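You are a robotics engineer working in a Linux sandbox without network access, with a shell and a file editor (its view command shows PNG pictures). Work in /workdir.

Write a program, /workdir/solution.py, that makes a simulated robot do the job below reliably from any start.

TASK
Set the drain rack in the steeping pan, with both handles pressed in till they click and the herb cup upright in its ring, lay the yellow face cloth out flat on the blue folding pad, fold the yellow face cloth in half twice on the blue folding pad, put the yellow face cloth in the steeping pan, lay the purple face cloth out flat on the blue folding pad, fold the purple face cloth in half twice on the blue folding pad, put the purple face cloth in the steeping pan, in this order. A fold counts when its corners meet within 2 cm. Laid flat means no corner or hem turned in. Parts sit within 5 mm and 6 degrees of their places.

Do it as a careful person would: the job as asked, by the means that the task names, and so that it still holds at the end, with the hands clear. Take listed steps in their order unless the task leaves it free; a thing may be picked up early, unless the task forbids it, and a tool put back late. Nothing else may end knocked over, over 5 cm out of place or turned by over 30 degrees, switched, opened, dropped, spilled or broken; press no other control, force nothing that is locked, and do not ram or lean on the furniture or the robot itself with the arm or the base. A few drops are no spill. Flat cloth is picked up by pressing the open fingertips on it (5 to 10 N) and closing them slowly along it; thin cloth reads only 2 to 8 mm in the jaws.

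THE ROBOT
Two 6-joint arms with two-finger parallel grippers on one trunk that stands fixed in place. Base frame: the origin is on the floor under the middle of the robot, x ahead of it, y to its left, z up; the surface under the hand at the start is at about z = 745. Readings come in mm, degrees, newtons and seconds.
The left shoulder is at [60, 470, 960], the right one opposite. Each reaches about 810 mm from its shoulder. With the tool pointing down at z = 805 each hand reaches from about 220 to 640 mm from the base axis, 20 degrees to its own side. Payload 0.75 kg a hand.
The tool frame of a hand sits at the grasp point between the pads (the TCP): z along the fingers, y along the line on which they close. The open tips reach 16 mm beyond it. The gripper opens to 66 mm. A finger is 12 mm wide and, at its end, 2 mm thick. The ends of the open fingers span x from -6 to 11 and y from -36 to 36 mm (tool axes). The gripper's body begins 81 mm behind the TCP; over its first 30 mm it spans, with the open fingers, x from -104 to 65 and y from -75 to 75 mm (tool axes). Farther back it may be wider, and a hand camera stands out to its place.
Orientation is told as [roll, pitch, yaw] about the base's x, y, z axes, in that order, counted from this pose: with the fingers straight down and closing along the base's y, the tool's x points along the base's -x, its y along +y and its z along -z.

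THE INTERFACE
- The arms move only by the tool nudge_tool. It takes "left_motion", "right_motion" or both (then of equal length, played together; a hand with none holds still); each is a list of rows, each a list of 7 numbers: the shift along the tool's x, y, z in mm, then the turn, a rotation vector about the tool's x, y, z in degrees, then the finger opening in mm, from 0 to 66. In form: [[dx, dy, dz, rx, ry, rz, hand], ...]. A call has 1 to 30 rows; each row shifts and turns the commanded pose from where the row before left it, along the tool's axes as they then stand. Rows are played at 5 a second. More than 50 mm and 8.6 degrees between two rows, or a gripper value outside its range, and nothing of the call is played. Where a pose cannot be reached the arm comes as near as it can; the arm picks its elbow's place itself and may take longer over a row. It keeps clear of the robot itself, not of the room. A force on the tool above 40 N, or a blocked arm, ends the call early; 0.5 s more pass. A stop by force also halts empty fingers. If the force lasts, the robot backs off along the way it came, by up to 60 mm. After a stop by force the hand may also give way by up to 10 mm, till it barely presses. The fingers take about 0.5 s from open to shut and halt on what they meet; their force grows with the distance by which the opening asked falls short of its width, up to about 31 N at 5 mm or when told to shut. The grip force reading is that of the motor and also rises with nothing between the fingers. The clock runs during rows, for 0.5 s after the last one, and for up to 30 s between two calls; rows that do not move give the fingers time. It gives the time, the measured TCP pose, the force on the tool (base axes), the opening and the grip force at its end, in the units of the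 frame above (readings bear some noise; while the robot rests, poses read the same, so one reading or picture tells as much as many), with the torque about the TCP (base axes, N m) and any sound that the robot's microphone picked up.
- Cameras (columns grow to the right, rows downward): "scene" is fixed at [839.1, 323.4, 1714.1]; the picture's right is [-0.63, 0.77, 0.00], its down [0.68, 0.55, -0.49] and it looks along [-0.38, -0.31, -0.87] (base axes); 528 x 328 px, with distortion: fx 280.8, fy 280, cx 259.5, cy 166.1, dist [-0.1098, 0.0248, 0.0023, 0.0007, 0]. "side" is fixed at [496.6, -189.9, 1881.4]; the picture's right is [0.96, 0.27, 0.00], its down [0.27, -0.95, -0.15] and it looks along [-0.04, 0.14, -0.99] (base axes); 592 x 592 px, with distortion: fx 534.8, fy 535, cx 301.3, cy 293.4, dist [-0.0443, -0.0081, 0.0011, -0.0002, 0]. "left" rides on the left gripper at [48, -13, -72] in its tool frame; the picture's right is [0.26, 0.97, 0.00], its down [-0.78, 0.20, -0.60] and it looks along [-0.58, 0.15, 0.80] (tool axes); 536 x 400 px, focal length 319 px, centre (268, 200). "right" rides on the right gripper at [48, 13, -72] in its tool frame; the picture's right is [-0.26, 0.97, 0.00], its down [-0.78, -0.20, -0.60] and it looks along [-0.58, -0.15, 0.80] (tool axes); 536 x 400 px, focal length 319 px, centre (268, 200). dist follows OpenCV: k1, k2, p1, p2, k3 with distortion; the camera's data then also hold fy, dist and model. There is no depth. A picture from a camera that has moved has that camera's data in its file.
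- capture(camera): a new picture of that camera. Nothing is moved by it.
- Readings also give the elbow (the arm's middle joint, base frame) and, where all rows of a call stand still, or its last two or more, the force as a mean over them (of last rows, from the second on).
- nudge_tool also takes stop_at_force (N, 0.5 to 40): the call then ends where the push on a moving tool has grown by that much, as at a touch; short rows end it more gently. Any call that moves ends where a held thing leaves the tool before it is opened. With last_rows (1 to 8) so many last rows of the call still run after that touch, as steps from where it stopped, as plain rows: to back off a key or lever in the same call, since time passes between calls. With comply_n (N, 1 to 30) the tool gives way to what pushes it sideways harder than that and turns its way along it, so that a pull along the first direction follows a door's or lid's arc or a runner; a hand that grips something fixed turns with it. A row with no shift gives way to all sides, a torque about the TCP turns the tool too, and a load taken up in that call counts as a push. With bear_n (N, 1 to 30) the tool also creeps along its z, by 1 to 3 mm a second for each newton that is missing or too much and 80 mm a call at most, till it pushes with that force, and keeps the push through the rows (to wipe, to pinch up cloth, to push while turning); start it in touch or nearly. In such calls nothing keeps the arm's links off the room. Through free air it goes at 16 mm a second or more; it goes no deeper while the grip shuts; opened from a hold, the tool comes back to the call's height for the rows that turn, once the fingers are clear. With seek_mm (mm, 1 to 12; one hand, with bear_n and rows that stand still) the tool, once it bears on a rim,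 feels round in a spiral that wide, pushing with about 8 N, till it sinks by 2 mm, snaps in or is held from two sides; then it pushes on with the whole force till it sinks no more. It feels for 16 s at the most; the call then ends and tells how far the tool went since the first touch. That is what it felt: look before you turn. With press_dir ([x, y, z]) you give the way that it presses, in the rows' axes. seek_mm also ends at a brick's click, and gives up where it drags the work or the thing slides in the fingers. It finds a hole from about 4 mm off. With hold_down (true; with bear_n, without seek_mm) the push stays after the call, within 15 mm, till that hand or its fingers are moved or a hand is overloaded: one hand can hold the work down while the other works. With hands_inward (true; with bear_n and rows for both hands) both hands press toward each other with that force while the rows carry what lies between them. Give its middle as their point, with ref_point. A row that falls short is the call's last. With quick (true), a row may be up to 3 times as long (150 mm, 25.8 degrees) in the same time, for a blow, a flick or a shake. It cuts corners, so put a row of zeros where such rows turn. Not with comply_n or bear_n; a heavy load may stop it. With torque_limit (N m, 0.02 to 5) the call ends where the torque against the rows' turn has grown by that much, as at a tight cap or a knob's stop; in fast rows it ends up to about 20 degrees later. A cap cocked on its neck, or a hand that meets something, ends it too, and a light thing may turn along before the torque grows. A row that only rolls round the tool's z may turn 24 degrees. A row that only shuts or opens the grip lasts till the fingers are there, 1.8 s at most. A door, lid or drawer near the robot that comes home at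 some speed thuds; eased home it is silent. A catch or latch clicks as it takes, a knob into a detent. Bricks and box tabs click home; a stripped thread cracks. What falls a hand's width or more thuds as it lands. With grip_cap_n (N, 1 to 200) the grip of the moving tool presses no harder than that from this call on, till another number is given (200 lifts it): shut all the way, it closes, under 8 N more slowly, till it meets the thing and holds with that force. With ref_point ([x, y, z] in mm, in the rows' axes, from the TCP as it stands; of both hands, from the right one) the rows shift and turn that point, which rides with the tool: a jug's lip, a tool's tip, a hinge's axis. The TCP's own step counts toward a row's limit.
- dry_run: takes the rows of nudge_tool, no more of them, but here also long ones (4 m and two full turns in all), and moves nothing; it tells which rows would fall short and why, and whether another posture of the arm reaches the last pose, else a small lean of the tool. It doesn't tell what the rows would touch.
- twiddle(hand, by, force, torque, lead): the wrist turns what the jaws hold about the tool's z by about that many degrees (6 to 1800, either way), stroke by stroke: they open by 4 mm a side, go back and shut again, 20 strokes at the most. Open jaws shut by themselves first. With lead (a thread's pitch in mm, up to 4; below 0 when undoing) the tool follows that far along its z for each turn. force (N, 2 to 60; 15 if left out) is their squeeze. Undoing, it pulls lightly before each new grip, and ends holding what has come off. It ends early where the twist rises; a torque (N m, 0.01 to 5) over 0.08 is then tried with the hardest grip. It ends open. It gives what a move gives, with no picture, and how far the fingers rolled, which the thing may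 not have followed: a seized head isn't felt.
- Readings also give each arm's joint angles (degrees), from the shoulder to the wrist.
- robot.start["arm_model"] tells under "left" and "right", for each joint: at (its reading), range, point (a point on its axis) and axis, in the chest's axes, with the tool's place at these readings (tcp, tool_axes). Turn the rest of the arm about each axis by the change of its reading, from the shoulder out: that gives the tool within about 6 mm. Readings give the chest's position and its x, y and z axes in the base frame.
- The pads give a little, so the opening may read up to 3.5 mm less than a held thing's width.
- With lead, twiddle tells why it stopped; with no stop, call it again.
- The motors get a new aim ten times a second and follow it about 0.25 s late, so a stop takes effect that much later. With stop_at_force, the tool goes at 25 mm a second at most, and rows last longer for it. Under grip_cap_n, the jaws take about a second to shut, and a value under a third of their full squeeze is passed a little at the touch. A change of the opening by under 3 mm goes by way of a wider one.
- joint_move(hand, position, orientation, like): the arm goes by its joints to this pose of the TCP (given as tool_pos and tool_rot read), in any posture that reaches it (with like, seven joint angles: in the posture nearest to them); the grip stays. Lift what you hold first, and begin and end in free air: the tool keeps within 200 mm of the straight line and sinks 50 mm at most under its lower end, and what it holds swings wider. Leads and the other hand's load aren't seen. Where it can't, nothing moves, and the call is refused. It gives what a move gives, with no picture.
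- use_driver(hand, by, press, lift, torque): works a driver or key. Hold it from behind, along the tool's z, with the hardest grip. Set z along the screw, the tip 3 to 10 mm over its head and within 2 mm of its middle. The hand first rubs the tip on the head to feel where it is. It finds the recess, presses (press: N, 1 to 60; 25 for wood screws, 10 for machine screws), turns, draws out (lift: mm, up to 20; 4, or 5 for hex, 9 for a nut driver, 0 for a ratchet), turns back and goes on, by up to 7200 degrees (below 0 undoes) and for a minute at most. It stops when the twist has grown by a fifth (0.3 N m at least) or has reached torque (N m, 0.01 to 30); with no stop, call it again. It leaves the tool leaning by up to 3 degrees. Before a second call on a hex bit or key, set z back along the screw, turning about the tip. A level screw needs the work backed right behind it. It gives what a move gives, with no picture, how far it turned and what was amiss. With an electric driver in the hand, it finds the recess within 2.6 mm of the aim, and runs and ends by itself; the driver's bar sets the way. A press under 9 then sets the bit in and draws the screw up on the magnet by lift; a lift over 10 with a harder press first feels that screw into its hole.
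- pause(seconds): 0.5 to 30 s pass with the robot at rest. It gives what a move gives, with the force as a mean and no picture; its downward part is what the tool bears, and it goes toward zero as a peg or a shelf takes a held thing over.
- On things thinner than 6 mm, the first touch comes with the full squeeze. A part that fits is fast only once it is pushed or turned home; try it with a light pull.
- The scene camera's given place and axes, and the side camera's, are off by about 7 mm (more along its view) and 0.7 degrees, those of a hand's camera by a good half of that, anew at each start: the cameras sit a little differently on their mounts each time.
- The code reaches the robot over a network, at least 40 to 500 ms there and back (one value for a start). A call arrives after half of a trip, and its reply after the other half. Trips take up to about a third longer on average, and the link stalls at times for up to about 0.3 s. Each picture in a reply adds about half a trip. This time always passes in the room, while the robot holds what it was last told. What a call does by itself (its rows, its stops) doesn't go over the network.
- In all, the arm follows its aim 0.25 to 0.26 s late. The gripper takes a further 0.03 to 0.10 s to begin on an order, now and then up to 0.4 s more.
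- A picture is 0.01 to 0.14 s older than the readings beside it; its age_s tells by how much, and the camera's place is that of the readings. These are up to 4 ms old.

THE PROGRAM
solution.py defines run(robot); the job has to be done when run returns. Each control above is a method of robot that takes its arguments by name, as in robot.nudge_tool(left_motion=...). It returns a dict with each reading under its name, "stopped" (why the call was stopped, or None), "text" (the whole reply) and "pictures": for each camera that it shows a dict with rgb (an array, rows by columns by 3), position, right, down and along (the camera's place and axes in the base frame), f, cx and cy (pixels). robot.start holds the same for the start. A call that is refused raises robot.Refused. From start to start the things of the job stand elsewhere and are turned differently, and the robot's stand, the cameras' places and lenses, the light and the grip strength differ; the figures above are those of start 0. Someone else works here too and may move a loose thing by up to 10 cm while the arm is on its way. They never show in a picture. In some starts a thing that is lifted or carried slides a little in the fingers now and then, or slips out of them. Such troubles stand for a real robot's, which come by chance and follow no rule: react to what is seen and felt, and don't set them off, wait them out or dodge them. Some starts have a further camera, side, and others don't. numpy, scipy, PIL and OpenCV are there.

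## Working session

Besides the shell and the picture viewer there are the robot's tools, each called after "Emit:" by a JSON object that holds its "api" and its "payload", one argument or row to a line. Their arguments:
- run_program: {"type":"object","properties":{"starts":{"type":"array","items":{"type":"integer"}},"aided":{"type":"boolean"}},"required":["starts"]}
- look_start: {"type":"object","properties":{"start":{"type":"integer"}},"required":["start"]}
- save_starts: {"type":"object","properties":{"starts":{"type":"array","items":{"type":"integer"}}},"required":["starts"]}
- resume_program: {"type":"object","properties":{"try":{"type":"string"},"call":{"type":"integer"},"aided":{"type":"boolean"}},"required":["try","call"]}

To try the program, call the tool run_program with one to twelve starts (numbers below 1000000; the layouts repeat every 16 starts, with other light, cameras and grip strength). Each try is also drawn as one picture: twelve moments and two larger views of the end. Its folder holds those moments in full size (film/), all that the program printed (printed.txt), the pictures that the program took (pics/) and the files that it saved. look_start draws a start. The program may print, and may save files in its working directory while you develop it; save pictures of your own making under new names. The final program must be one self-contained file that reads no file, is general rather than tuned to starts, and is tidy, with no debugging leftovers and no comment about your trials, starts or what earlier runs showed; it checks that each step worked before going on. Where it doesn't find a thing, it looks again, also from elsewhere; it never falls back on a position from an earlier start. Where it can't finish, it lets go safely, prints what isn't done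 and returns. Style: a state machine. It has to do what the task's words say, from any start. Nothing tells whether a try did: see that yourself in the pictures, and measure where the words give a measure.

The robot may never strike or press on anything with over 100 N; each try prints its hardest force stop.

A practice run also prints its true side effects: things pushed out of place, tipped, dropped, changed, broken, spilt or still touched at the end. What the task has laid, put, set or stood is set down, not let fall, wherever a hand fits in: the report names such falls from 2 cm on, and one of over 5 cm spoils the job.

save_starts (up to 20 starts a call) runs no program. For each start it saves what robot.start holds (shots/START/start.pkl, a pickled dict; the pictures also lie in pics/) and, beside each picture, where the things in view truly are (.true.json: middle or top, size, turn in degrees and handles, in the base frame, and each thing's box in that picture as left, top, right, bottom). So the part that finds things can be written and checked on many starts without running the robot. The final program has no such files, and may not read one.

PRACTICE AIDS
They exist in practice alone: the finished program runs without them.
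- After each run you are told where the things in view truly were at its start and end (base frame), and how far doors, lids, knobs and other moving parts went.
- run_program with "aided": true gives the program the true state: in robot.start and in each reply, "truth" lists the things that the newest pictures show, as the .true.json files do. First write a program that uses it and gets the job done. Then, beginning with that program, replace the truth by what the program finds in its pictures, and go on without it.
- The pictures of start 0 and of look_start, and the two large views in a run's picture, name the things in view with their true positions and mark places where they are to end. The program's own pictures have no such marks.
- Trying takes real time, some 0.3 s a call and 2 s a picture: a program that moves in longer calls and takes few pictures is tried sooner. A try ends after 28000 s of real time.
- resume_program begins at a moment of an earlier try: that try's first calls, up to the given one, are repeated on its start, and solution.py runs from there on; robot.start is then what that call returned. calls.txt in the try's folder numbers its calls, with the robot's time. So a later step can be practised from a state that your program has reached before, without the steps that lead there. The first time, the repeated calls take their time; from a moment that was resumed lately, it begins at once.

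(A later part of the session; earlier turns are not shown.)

Emit:
{"api": "run_program", "payload": {
  "starts": [108,109,110,111,112,113,114,115,116,117,118,119],
  "aided": true
}}

```text
start 108: the program ran to its end; ended at 1388 s after 705 calls; force stops 6, the hardest at 47 N; side effects: none; picture: runs/034_start108/film.png
truly, at the start (base frame, mm): drain rack middle [432.0, 72.0, 765.0], turned 105.0 degrees; herb cup middle [296.0, -360.0, 774.0], turned -133.0 degrees; lifting handle middle [407.0, -106.0, 782.0], turned -128.0 degrees; lifting handle middle [312.0, -290.0, 778.0], turned -147.0 degrees; face cloth middle [351.0, 424.0, 768.0], its own corners [[304.0, 478.0, 748.0], [333.0, 374.0, 748.0], [439.0, 377.0, 748.0], [343.0, 536.0, 756.0]], 26% lying open; blue folding pad top [445.0, 55.0, 749.0], turned 90.0 degrees; pan top [495.0, -280.0, 749.0], turned -90.0 degrees; face cloth middle [590.0, 448.0, 765.0], its own corners [[619.0, 444.0, 748.0], [532.0, 375.0, 750.0], [705.0, 493.0, 748.0], [597.0, 592.0, 748.0]], 34% lying open; steeping pan middle [495.0, -280.0, 770.0], turned -90.0 degrees
truly, at the end (base frame, mm): drain rack middle [497.0, -280.0, 765.0], turned 90.0 degrees; herb cup middle [614.0, -214.0, 787.0], turned -75.0 degrees; lifting handle middle [377.0, -280.0, 797.0], turned -126.0 degrees; lifting handle middle [617.0, -280.0, 797.0], turned -144.0 degrees; face cloth middle [362.0, 53.0, 755.0], its own corners [[303.0, -82.0, 758.0], [293.0, 190.0, 757.0], [299.0, 181.0, 764.0], [313.0, -90.0, 770.0]], 50% lying open; blue folding pad top [445.0, 55.0, 749.0], turned 90.0 degrees; pan top [497.0, -280.0, 749.0], turned 90.0 degrees; face cloth middle [590.0, 448.0, 765.0], its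 own corners [[619.0, 444.0, 748.0], [532.0, 375.0, 750.0], [705.0, 493.0, 748.0], [597.0, 592.0, 748.0]], 34% lying open; steeping pan middle [497.0, -280.0, 770.0], turned -90.0 degrees

start 109: the program ran to its end; ended at 1555 s after 796 calls; force stops 1, the hardest at 43 N; side effects: none; picture: runs/034_start109/film.png
truly, at the start (base frame, mm): drain rack middle [499.0, -21.0, 765.0], turned -58.0 degrees; herb cup middle [297.0, -490.0, 774.0], turned -50.0 degrees; lifting handle middle [291.0, -430.0, 778.0], turned 173.0 degrees; lifting handle middle [296.0, -230.0, 782.0], turned -176.0 degrees; face cloth middle [368.0, 309.0, 769.0], its own corners [[355.0, 379.0, 748.0], [298.0, 300.0, 754.0], [441.0, 213.0, 748.0], [344.0, 397.0, 769.0]], 24% lying open; blue folding pad top [445.0, -45.0, 749.0], turned 90.0 degrees; pan top [495.0, -380.0, 749.0], turned -90.0 degrees; face cloth middle [620.0, 349.0, 767.0], its own corners [[650.0, 351.0, 748.0], [591.0, 257.0, 755.0], [615.0, 442.0, 778.0], [594.0, 486.0, 752.0]], 27% lying open; steeping pan middle [495.0, -380.0, 770.0], turned -90.0 degrees
truly, at the end (base frame, mm): drain rack middle [498.0, -381.0, 765.0], turned -90.0 degrees; herb cup middle [382.0, -447.0, 787.0], turned -52.0 degrees; lifting handle middle [618.0, -381.0, 797.0], turned 123.0 degrees; lifting handle middle [378.0, -381.0, 797.0], turned 155.0 degrees; face cloth middle [497.0, -385.0, 772.0], its own corners [[439.0, -329.0, 761.0], [435.0, -313.0, 773.0], [423.0, -326.0, 770.0], [437.0, -326.0, 766.0]], 27% lying open; blue folding pad top [445.0, -45.0, 749.0], turned 90.0 degrees; pan top [496.0, -380.0, 749.0], turned -90.0 degrees; face cloth middle [395.0, 79.0, 760.0], its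 own corners [[317.0, -27.0, 760.0], [307.0, -24.0, 758.0], [355.0, 141.0, 777.0], [375.0, 117.0, 771.0]], 38% lying open; steeping pan middle [496.0, -380.0, 770.0], turned -90.0 degrees

start 110: the program ran to its end; ended at 1371 s after 755 calls; force stops 1, the hardest at 46 N; side effects: none; picture: runs/034_start110/film.png
truly, at the start (base frame, mm): drain rack middle [467.0, 56.0, 765.0], turned -46.0 degrees; herb cup middle [336.0, -340.0, 774.0], turned 66.0 degrees; lifting handle middle [316.0, -203.0, 778.0], turned -58.0 degrees; lifting handle middle [407.0, -177.0, 782.0], turned -11.0 degrees; face cloth middle [425.0, 333.0, 768.0], its own corners [[389.0, 389.0, 748.0], [379.0, 283.0, 748.0], [521.0, 293.0, 748.0], [357.0, 394.0, 748.0]], 26% lying open; blue folding pad top [495.0, 5.0, 749.0], turned 90.0 degrees; pan top [545.0, -330.0, 749.0], turned -90.0 degrees; face cloth middle [635.0, 369.0, 766.0], its own corners [[656.0, 364.0, 748.0], [571.0, 307.0, 758.0], [752.0, 406.0, 748.0], [654.0, 513.0, 751.0]], 35% lying open
truly, at the end (base frame, mm): drain rack middle [547.0, -329.0, 765.0], turned -89.0 degrees; herb cup middle [432.0, -396.0, 787.0], turned 108.0 degrees; lifting handle middle [667.0, -328.0, 797.0], turned -121.0 degrees; lifting handle middle [427.0, -330.0, 797.0], turned -81.0 degrees; face cloth middle [432.0, 24.0, 755.0], its own corners [[330.0, 167.0, 752.0], [571.0, 160.0, 752.0], [555.0, -116.0, 752.0], [329.0, -109.0, 752.0]], 89% lying open; blue folding pad top [495.0, 5.0, 749.0], turned 90.0 degrees; pan top [546.0, -330.0, 749.0], turned -90.0 degrees; face cloth middle [635.0, 369.0, 766.0], its own corners [[656.0, 364.0, 748.0], [571.0, 307.0, 758.0], [752.0, 406.0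, 748.0], [654.0, 513.0, 751.0]], 35% lying open; steeping pan middle [546.0, -330.0, 770.0], turned -90.0 degrees

start 111: the program ran to its end; ended at 1376 s after 801 calls; force stops 3, the hardest at 53 N; side effects: none; picture: runs/034_start111/film.png
truly, at the start (base frame, mm): drain rack middle [424.0, 49.0, 765.0], turned 173.0 degrees; herb cup middle [308.0, -393.0, 774.0], turned 81.0 degrees; lifting handle middle [412.0, -147.0, 782.0], turned 129.0 degrees; lifting handle middle [300.0, -280.0, 778.0], turned -45.0 degrees; face cloth middle [418.0, 383.0, 771.0], its own corners [[401.0, 454.0, 748.0], [349.0, 374.0, 750.0], [488.0, 284.0, 748.0], [410.0, 470.0, 791.0]], 24% lying open; blue folding pad top [495.0, 5.0, 749.0], turned 90.0 degrees; pan top [545.0, -330.0, 749.0], turned -90.0 degrees; face cloth middle [651.0, 405.0, 766.0], its own corners [[685.0, 407.0, 748.0], [617.0, 325.0, 749.0], [639.0, 499.0, 776.0], [648.0, 545.0, 751.0]], 26% lying open; steeping pan middle [545.0, -330.0, 770.0], turned -90.0 degrees
truly, at the end (base frame, mm): drain rack middle [550.0, -326.0, 765.0], turned 89.0 degrees; herb cup middle [667.0, -261.0, 787.0], turned 139.0 degrees; lifting handle middle [430.0, -325.0, 797.0], turned 47.0 degrees; lifting handle middle [670.0, -327.0, 797.0], turned -111.0 degrees; face cloth middle [541.0, -325.0, 773.0], its own corners [[487.0, -252.0, 778.0], [483.0, -252.0, 765.0], [491.0, -258.0, 766.0], [507.0, -253.0, 762.0]], 26% lying open; blue folding pad top [495.0, 5.0, 749.0], turned 90.0 degrees; pan top [548.0, -327.0, 749.0], turned 89.0 degrees; face cloth middle [406.0, -2.0, 755.0], its own corners [[555.0, 39.0, 752.0], [391.0, -184.0, 752.0], [481.0, -47.0, 757.0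], [339.0, 182.0, 765.0]], 61% lying open; steeping pan middle [548.0, -327.0, 770.0], turned -91.0 degrees

start 112: the program ran to its end; ended at 1322 s after 762 calls; force stops 0; side effects: none; picture: runs/034_start112/film.png
truly, at the start (base frame, mm): drain rack middle [526.0, 46.0, 765.0], turned -60.0 degrees; herb cup middle [312.0, -481.0, 774.0], turned 107.0 degrees; lifting handle middle [356.0, -207.0, 778.0], turned 152.0 degrees; lifting handle middle [312.0, -378.0, 778.0], turned 94.0 degrees; face cloth middle [409.0, 358.0, 769.0], its own corners [[385.0, 430.0, 748.0], [337.0, 342.0, 749.0], [484.0, 290.0, 748.0], [389.0, 449.0, 789.0]], 25% lying open; blue folding pad top [495.0, 5.0, 749.0], turned 90.0 degrees; pan top [545.0, -330.0, 749.0], turned -90.0 degrees; face cloth middle [676.0, 386.0, 767.0], its own corners [[699.0, 387.0, 748.0], [670.0, 303.0, 784.0], [753.0, 466.0, 748.0], [652.0, 498.0, 748.0]], 33% lying open; steeping pan middle [545.0, -330.0, 770.0], turned -90.0 degrees
truly, at the end (base frame, mm): drain rack middle [548.0, -318.0, 765.0], turned -91.0 degrees; herb cup middle [431.0, -381.0, 787.0], turned 99.0 degrees; lifting handle middle [428.0, -315.0, 797.0], turned 161.0 degrees; lifting handle middle [668.0, -321.0, 797.0], turned 45.0 degrees; face cloth middle [533.0, -316.0, 776.0], its own corners [[499.0, -245.0, 761.0], [497.0, -248.0, 768.0], [480.0, -240.0, 761.0], [501.0, -233.0, 771.0]], 26% lying open; blue folding pad top [495.0, 5.0, 749.0], turned 90.0 degrees; pan top [546.0, -318.0, 749.0], turned -92.0 degrees; face cloth middle [435.0, 169.0, 755.0], its own corners [[325.0, 244.0, 748.0], [336.0, 296.0, 748.0], [406.0, 29.0, 754.0], [461.0, 7.0, 754.0]], 52%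 lying open; steeping pan middle [546.0, -318.0, 770.0], turned -92.0 degrees

start 113: the program ran to its end; ended at 191 s after 120 calls; force stops 0; side effects: none; picture: runs/034_start113/film.png
truly, at the start (base frame, mm): drain rack middle [525.0, -59.0, 765.0], turned 135.0 degrees; herb cup middle [299.0, -431.0, 774.0], turned -85.0 degrees; lifting handle middle [352.0, -553.0, 778.0], turned 76.0 degrees; lifting handle middle [313.0, -21.0, 782.0], turned -112.0 degrees; face cloth middle [333.0, 266.0, 768.0], its own corners [[323.0, 336.0, 748.0], [282.0, 244.0, 748.0], [408.0, 188.0, 748.0], [339.0, 369.0, 763.0]], 25% lying open; blue folding pad top [445.0, -45.0, 749.0], turned 90.0 degrees; pan top [495.0, -380.0, 749.0], turned -90.0 degrees; face cloth middle [550.0, 310.0, 767.0], its own corners [[584.0, 310.0, 749.0], [512.0, 231.0, 748.0], [556.0, 407.0, 777.0], [545.0, 449.0, 751.0]], 26% lying open; steeping pan middle [495.0, -380.0, 770.0], turned -90.0 degrees
truly, at the end (base frame, mm): drain rack middle [525.0, -59.0, 765.0], turned 135.0 degrees; herb cup middle [299.0, -431.0, 774.0], turned -85.0 degrees; lifting handle middle [352.0, -553.0, 778.0], turned 76.0 degrees; lifting handle middle [313.0, -21.0, 782.0], turned -112.0 degrees; face cloth middle [333.0, 266.0, 768.0], its own corners [[323.0, 336.0, 748.0], [282.0, 244.0, 748.0], [408.0, 188.0, 748.0], [339.0, 369.0, 763.0]], 25% lying open; blue folding pad top [445.0, -45.0, 749.0], turned 90.0 degrees; pan top [495.0, -380.0, 749.0], turned -90.0 degrees; face cloth middle [550.0, 310.0, 767.0], its own corners [[584.0, 310.0, 749.0], [512.0, 231.0, 748.0], [556.0, 407.0, 777.0], [545.0, 449.0, 751.0]], 26% lying open; steeping pan middle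 [495.0, -380.0, 770.0], turned -90.0 degrees

start 114: the program ran to its end; ended at 1399 s after 823 calls; force stops 3, the hardest at 45 N; side effects: none; picture: runs/034_start114/film.png
truly, at the start (base frame, mm): drain rack middle [459.0, 98.0, 765.0], turned -29.0 degrees; herb cup middle [327.0, -447.0, 774.0], turned -171.0 degrees; lifting handle middle [333.0, -128.0, 782.0], turned 121.0 degrees; lifting handle middle [465.0, -129.0, 782.0], turned 109.0 degrees; face cloth middle [320.0, 406.0, 769.0], its own corners [[282.0, 462.0, 748.0], [261.0, 360.0, 752.0], [402.0, 369.0, 748.0], [250.0, 465.0, 748.0]], 25% lying open; blue folding pad top [445.0, 55.0, 749.0], turned 90.0 degrees; pan top [495.0, -280.0, 749.0], turned -90.0 degrees; face cloth middle [538.0, 433.0, 767.0], its own corners [[571.0, 429.0, 748.0], [490.0, 358.0, 750.0], [550.0, 529.0, 776.0], [559.0, 572.0, 751.0]], 26% lying open; steeping pan middle [495.0, -280.0, 770.0], turned -90.0 degrees
truly, at the end (base frame, mm): drain rack middle [498.0, -279.0, 765.0], turned -90.0 degrees; herb cup middle [382.0, -345.0, 787.0], turned 179.0 degrees; lifting handle middle [618.0, -279.0, 797.0], turned 54.0 degrees; lifting handle middle [378.0, -279.0, 797.0], turned 22.0 degrees; face cloth middle [484.0, -286.0, 772.0], its own corners [[437.0, -210.0, 774.0], [437.0, -219.0, 761.0], [430.0, -217.0, 766.0], [417.0, -220.0, 770.0]], 27% lying open; blue folding pad top [445.0, 55.0, 749.0], turned 90.0 degrees; pan top [496.0, -280.0, 749.0], turned -90.0 degrees; face cloth middle [372.0, 59.0, 759.0], its own corners [[330.0, -100.0, 755.0], [300.0, -60.0, 760.0], [331.0, 196.0, 752.0], [310.0, 151.0, 759.0]], 47% lying open; steeping pan middle [496.0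, -280.0, 770.0], turned -90.0 degrees

start 115: the program ran to its end; ended at 1368 s after 736 calls; force stops 0; side effects: none; picture: runs/034_start115/film.png
truly, at the start (base frame, mm): drain rack middle [528.0, -43.0, 765.0], turned 170.0 degrees; herb cup middle [307.0, -530.0, 774.0], turned -162.0 degrees; lifting handle middle [338.0, -245.0, 782.0], turned 118.0 degrees; lifting handle middle [365.0, -58.0, 782.0], turned 112.0 degrees; face cloth middle [376.0, 252.0, 770.0], its own corners [[358.0, 321.0, 748.0], [312.0, 230.0, 750.0], [460.0, 172.0, 748.0], [334.0, 346.0, 763.0]], 23% lying open; blue folding pad top [445.0, -95.0, 749.0], turned 90.0 degrees; pan top [495.0, -430.0, 749.0], turned -90.0 degrees; face cloth middle [582.0, 292.0, 768.0], its own corners [[616.0, 292.0, 748.0], [555.0, 207.0, 751.0], [561.0, 385.0, 776.0], [568.0, 432.0, 752.0]], 25% lying open; steeping pan middle [495.0, -430.0, 770.0], turned -90.0 degrees
truly, at the end (base frame, mm): drain rack middle [495.0, -423.0, 765.0], turned 89.0 degrees; herb cup middle [612.0, -358.0, 787.0], turned 152.0 degrees; lifting handle middle [615.0, -424.0, 797.0], turned 84.0 degrees; lifting handle middle [375.0, -422.0, 797.0], turned 12.0 degrees; face cloth middle [492.0, -490.0, 781.0], its own corners [[432.0, -531.0, 798.0], [498.0, -463.0, 761.0], [530.0, -488.0, 761.0], [411.0, -458.0, 761.0]], 22% lying open; blue folding pad top [445.0, -95.0, 749.0], turned 90.0 degrees; pan top [495.0, -424.0, 749.0], turned 89.0 degrees; face cloth middle [359.0, -104.0, 759.0], its own corners [[301.0, 79.0, 752.0], [286.0, -192.0, 759.0], [487.0, -235.0, 753.0], [347.0, -163.0, 752.0]], 46% lying open; steeping pan middle [495.0, -424.0, 770.0], turned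 -91.0 degrees

start 116: the program ran to its end; ended at 1313 s after 721 calls; force stops 2, the hardest at 54 N; side effects: none; picture: runs/034_start116/film.png
truly, at the start (base frame, mm): drain rack middle [541.0, 38.0, 763.0], turned 91.0 degrees; herb cup middle [281.0, -345.0, 774.0], turned 6.0 degrees; lifting handle middle [325.0, -45.0, 782.0], turned 17.0 degrees; lifting handle middle [394.0, -106.0, 782.0], turned 43.0 degrees; face cloth middle [352.0, 362.0, 770.0], its own corners [[312.0, 420.0, 748.0], [305.0, 314.0, 748.0], [451.0, 307.0, 748.0], [314.0, 449.0, 779.0]], 27% lying open; blue folding pad top [445.0, 55.0, 749.0], turned 90.0 degrees; pan top [495.0, -280.0, 749.0], turned -90.0 degrees; face cloth middle [590.0, 467.0, 766.0], its own corners [[614.0, 468.0, 748.0], [577.0, 385.0, 783.0], [680.0, 530.0, 748.0], [572.0, 582.0, 748.0]], 33% lying open; steeping pan middle [495.0, -280.0, 770.0], turned -90.0 degrees
truly, at the end (base frame, mm): drain rack middle [498.0, -280.0, 765.0], turned 90.0 degrees; herb cup middle [613.0, -215.0, 787.0], turned -20.0 degrees; lifting handle middle [618.0, -281.0, 797.0], turned -23.0 degrees; lifting handle middle [378.0, -280.0, 797.0], turned 49.0 degrees; face cloth middle [437.0, 54.0, 752.0], its own corners [[574.0, -85.0, 753.0], [298.0, -79.0, 752.0], [298.0, 193.0, 758.0], [574.0, 193.0, 755.0]], 100% lying open; blue folding pad top [445.0, 55.0, 749.0], turned 90.0 degrees; pan top [496.0, -280.0, 749.0], turned 90.0 degrees; face cloth middle [590.0, 467.0, 766.0], its own corners [[614.0, 468.0, 748.0], [577.0, 385.0, 783.0], [680.0, 530.0, 748.0], [572.0, 582.0, 748.0]], 33% lying open; steeping pan middle [496.0, -280.0, 770.0], turned -90.0 degrees

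start 117: the program ran to its end; ended at 1193 s after 610 calls; force stops 2, the hardest at 46 N; side effects: none; picture: runs/034_start117/film.png
truly, at the start (base frame, mm): drain rack middle [495.0, -19.0, 765.0], turned -170.0 degrees; herb cup middle [335.0, -359.0, 774.0], turned 25.0 degrees; lifting handle middle [437.0, -506.0, 778.0], turned -41.0 degrees; lifting handle middle [319.0, -211.0, 778.0], turned 40.0 degrees; face cloth middle [377.0, 390.0, 770.0], its own corners [[334.0, 445.0, 748.0], [365.0, 339.0, 748.0], [476.0, 351.0, 751.0], [317.0, 459.0, 752.0]], 26% lying open; blue folding pad top [495.0, 5.0, 749.0], turned 90.0 degrees; pan top [545.0, -330.0, 749.0], turned -90.0 degrees; face cloth middle [692.0, 393.0, 765.0], its own corners [[720.0, 381.0, 748.0], [682.0, 298.0, 784.0], [776.0, 480.0, 748.0], [682.0, 503.0, 748.0]], 34% lying open
truly, at the end (base frame, mm): drain rack middle [549.0, -327.0, 765.0], turned 90.0 degrees; herb cup middle [666.0, -262.0, 787.0], turned 21.0 degrees; lifting handle middle [669.0, -328.0, 797.0], turned -52.0 degrees; lifting handle middle [429.0, -326.0, 797.0], turned -69.0 degrees; face cloth middle [426.0, 25.0, 759.0], its own corners [[306.0, 139.0, 757.0], [305.0, -94.0, 772.0], [465.0, 66.0, 752.0], [581.0, 118.0, 759.0]], 58% lying open; blue folding pad top [495.0, 5.0, 749.0], turned 90.0 degrees; pan top [547.0, -329.0, 749.0], turned 90.0 degrees; face cloth middle [692.0, 393.0, 765.0], its own corners [[720.0, 381.0, 748.0], [682.0, 298.0, 784.0], [776.0, 480.0, 748.0], [682.0, 503.0, 748.0]], 34% lying open; steeping pan middle [547.0, -329.0, 770.0], turned -90.0 degrees

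start 118: the program ran to its end; ended at 1321 s after 690 calls; force stops 5, the hardest at 50 N; side effects: none; picture: runs/034_start118/film.png
truly, at the start (base frame, mm): drain rack middle [514.0, 58.0, 765.0], turned 53.0 degrees; herb cup middle [340.0, -361.0, 774.0], turned -153.0 degrees; lifting handle middle [316.0, -169.0, 782.0], turned 50.0 degrees; lifting handle middle [431.0, -162.0, 782.0], turned 131.0 degrees; face cloth middle [421.0, 380.0, 768.0], its own corners [[400.0, 448.0, 748.0], [368.0, 348.0, 748.0], [508.0, 316.0, 748.0], [401.0, 476.0, 766.0]], 26% lying open; blue folding pad top [495.0, 5.0, 749.0], turned 90.0 degrees; pan top [545.0, -330.0, 749.0], turned -90.0 degrees; face cloth middle [614.0, 414.0, 764.0], its own corners [[645.0, 408.0, 748.0], [569.0, 334.0, 748.0], [660.0, 512.0, 771.0], [641.0, 532.0, 748.0]], 27% lying open; steeping pan middle [545.0, -330.0, 770.0], turned -90.0 degrees
truly, at the end (base frame, mm): drain rack middle [549.0, -331.0, 765.0], turned 90.0 degrees; herb cup middle [666.0, -265.0, 787.0], turned -157.0 degrees; lifting handle middle [669.0, -331.0, 797.0], turned -18.0 degrees; lifting handle middle [429.0, -331.0, 797.0], turned 156.0 degrees; face cloth middle [402.0, 19.0, 756.0], its own corners [[346.0, 151.0, 762.0], [333.0, 160.0, 766.0], [334.0, -113.0, 754.0], [348.0, -122.0, 769.0]], 51% lying open; blue folding pad top [495.0, 5.0, 749.0], turned 90.0 degrees; pan top [547.0, -330.0, 749.0], turned 90.0 degrees; face cloth middle [614.0, 414.0, 764.0], its own corners [[645.0, 408.0, 748.0], [569.0, 334.0, 748.0], [660.0, 512.0, 771.0], [641.0, 532.0, 748.0]], 27% lying open; steeping pan middle [547.0, -330.0, 770.0], turned -90.0 degrees

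start 119: the program ran to its end; ended at 1488 s after 717 calls; force stops 1, the hardest at 40 N; side effects: none; picture: runs/034_start119/film.png
truly, at the start (base frame, mm): drain rack middle [542.0, 1.0, 765.0], turned -56.0 degrees; herb cup middle [356.0, -447.0, 774.0], turned 145.0 degrees; lifting handle middle [340.0, -242.0, 781.0], turned -90.0 degrees; lifting handle middle [300.0, -358.0, 778.0], turned -45.0 degrees; face cloth middle [395.0, 323.0, 771.0], its own corners [[347.0, 375.0, 748.0], [371.0, 263.0, 748.0], [494.0, 292.0, 750.0], [338.0, 397.0, 757.0]], 25% lying open; blue folding pad top [495.0, 5.0, 749.0], turned 90.0 degrees; pan top [545.0, -330.0, 749.0], turned -90.0 degrees; face cloth middle [654.0, 362.0, 767.0], its own corners [[685.0, 355.0, 748.0], [606.0, 286.0, 748.0], [660.0, 458.0, 774.0], [672.0, 504.0, 748.0]], 26% lying open; steeping pan middle [545.0, -330.0, 770.0], turned -90.0 degrees
truly, at the end (base frame, mm): drain rack middle [548.0, -328.0, 765.0], turned -90.0 degrees; herb cup middle [432.0, -394.0, 787.0], turned 142.0 degrees; lifting handle middle [428.0, -328.0, 797.0], turned -116.0 degrees; lifting handle middle [668.0, -329.0, 797.0], turned -97.0 degrees; face cloth middle [425.0, 7.0, 758.0], its own corners [[344.0, -113.0, 782.0], [333.0, -109.0, 752.0], [336.0, 163.0, 767.0], [565.0, 25.0, 763.0]], 57% lying open; blue folding pad top [495.0, 5.0, 749.0], turned 90.0 degrees; pan top [546.0, -330.0, 749.0], turned -90.0 degrees; face cloth middle [654.0, 362.0, 767.0], its own corners [[685.0, 355.0, 748.0], [606.0, 286.0, 748.0], [660.0, 458.0, 774.0], [672.0, 504.0, 748.0]], 26% lying open; steeping pan middle [546.0, -330.0, 770.0], turned -90.0 degrees
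```

```bash
cd /workdir; tail -n 25 runs/034_start113/dev.log | cut -c1-260; wc -l src/*.py exp/hook.py exp/ch.py exp/c12.py
```

```text
PRINT CALIBRATE: the rack was not seen from enough sides
PRINT CALIBRATE: the rack was not seen from enough sides
PRINT CALIBRATE: the rack was not seen from enough sides
PRINT CALIBRATE: the rack was not seen from enough sides
PRINT Not done: pressing in both handles
PRINT Not done: setting the rack in the pan
PRINT Not done: standing the herb cup in its ring
PRINT Not done: folding the yellow cloth and putting it in the pan
PRINT Not done: folding the purple cloth and putting it in the pan
   T drain  [525, -59, 765] y135 t0 | herb c [299, -431, 774] y-85 t0 | liftin [352, -553, 778] y76 t0 | liftin [313, -21, 782] y-112 t0 | steepi [495, -380, 770] y-90 t0
END 191.0
   121 src/10_base.py
    54 src/20_kin.py
   237 src/25_body.py
   157 src/30_rack_vision.py
    75 src/35_colour.py
   106 src/40_calib.py
   171 src/45_parts.py
    46 src/50_grasp.py
   331 src/60_assembly.py
   126 src/70_cloth_vision.py
    59 src/72_weave.py
   645 src/75_cloth.py
   210 src/80_job.py
   118 exp/hook.py
    82 exp/ch.py
    53 exp/c12.py
  2591 total
```

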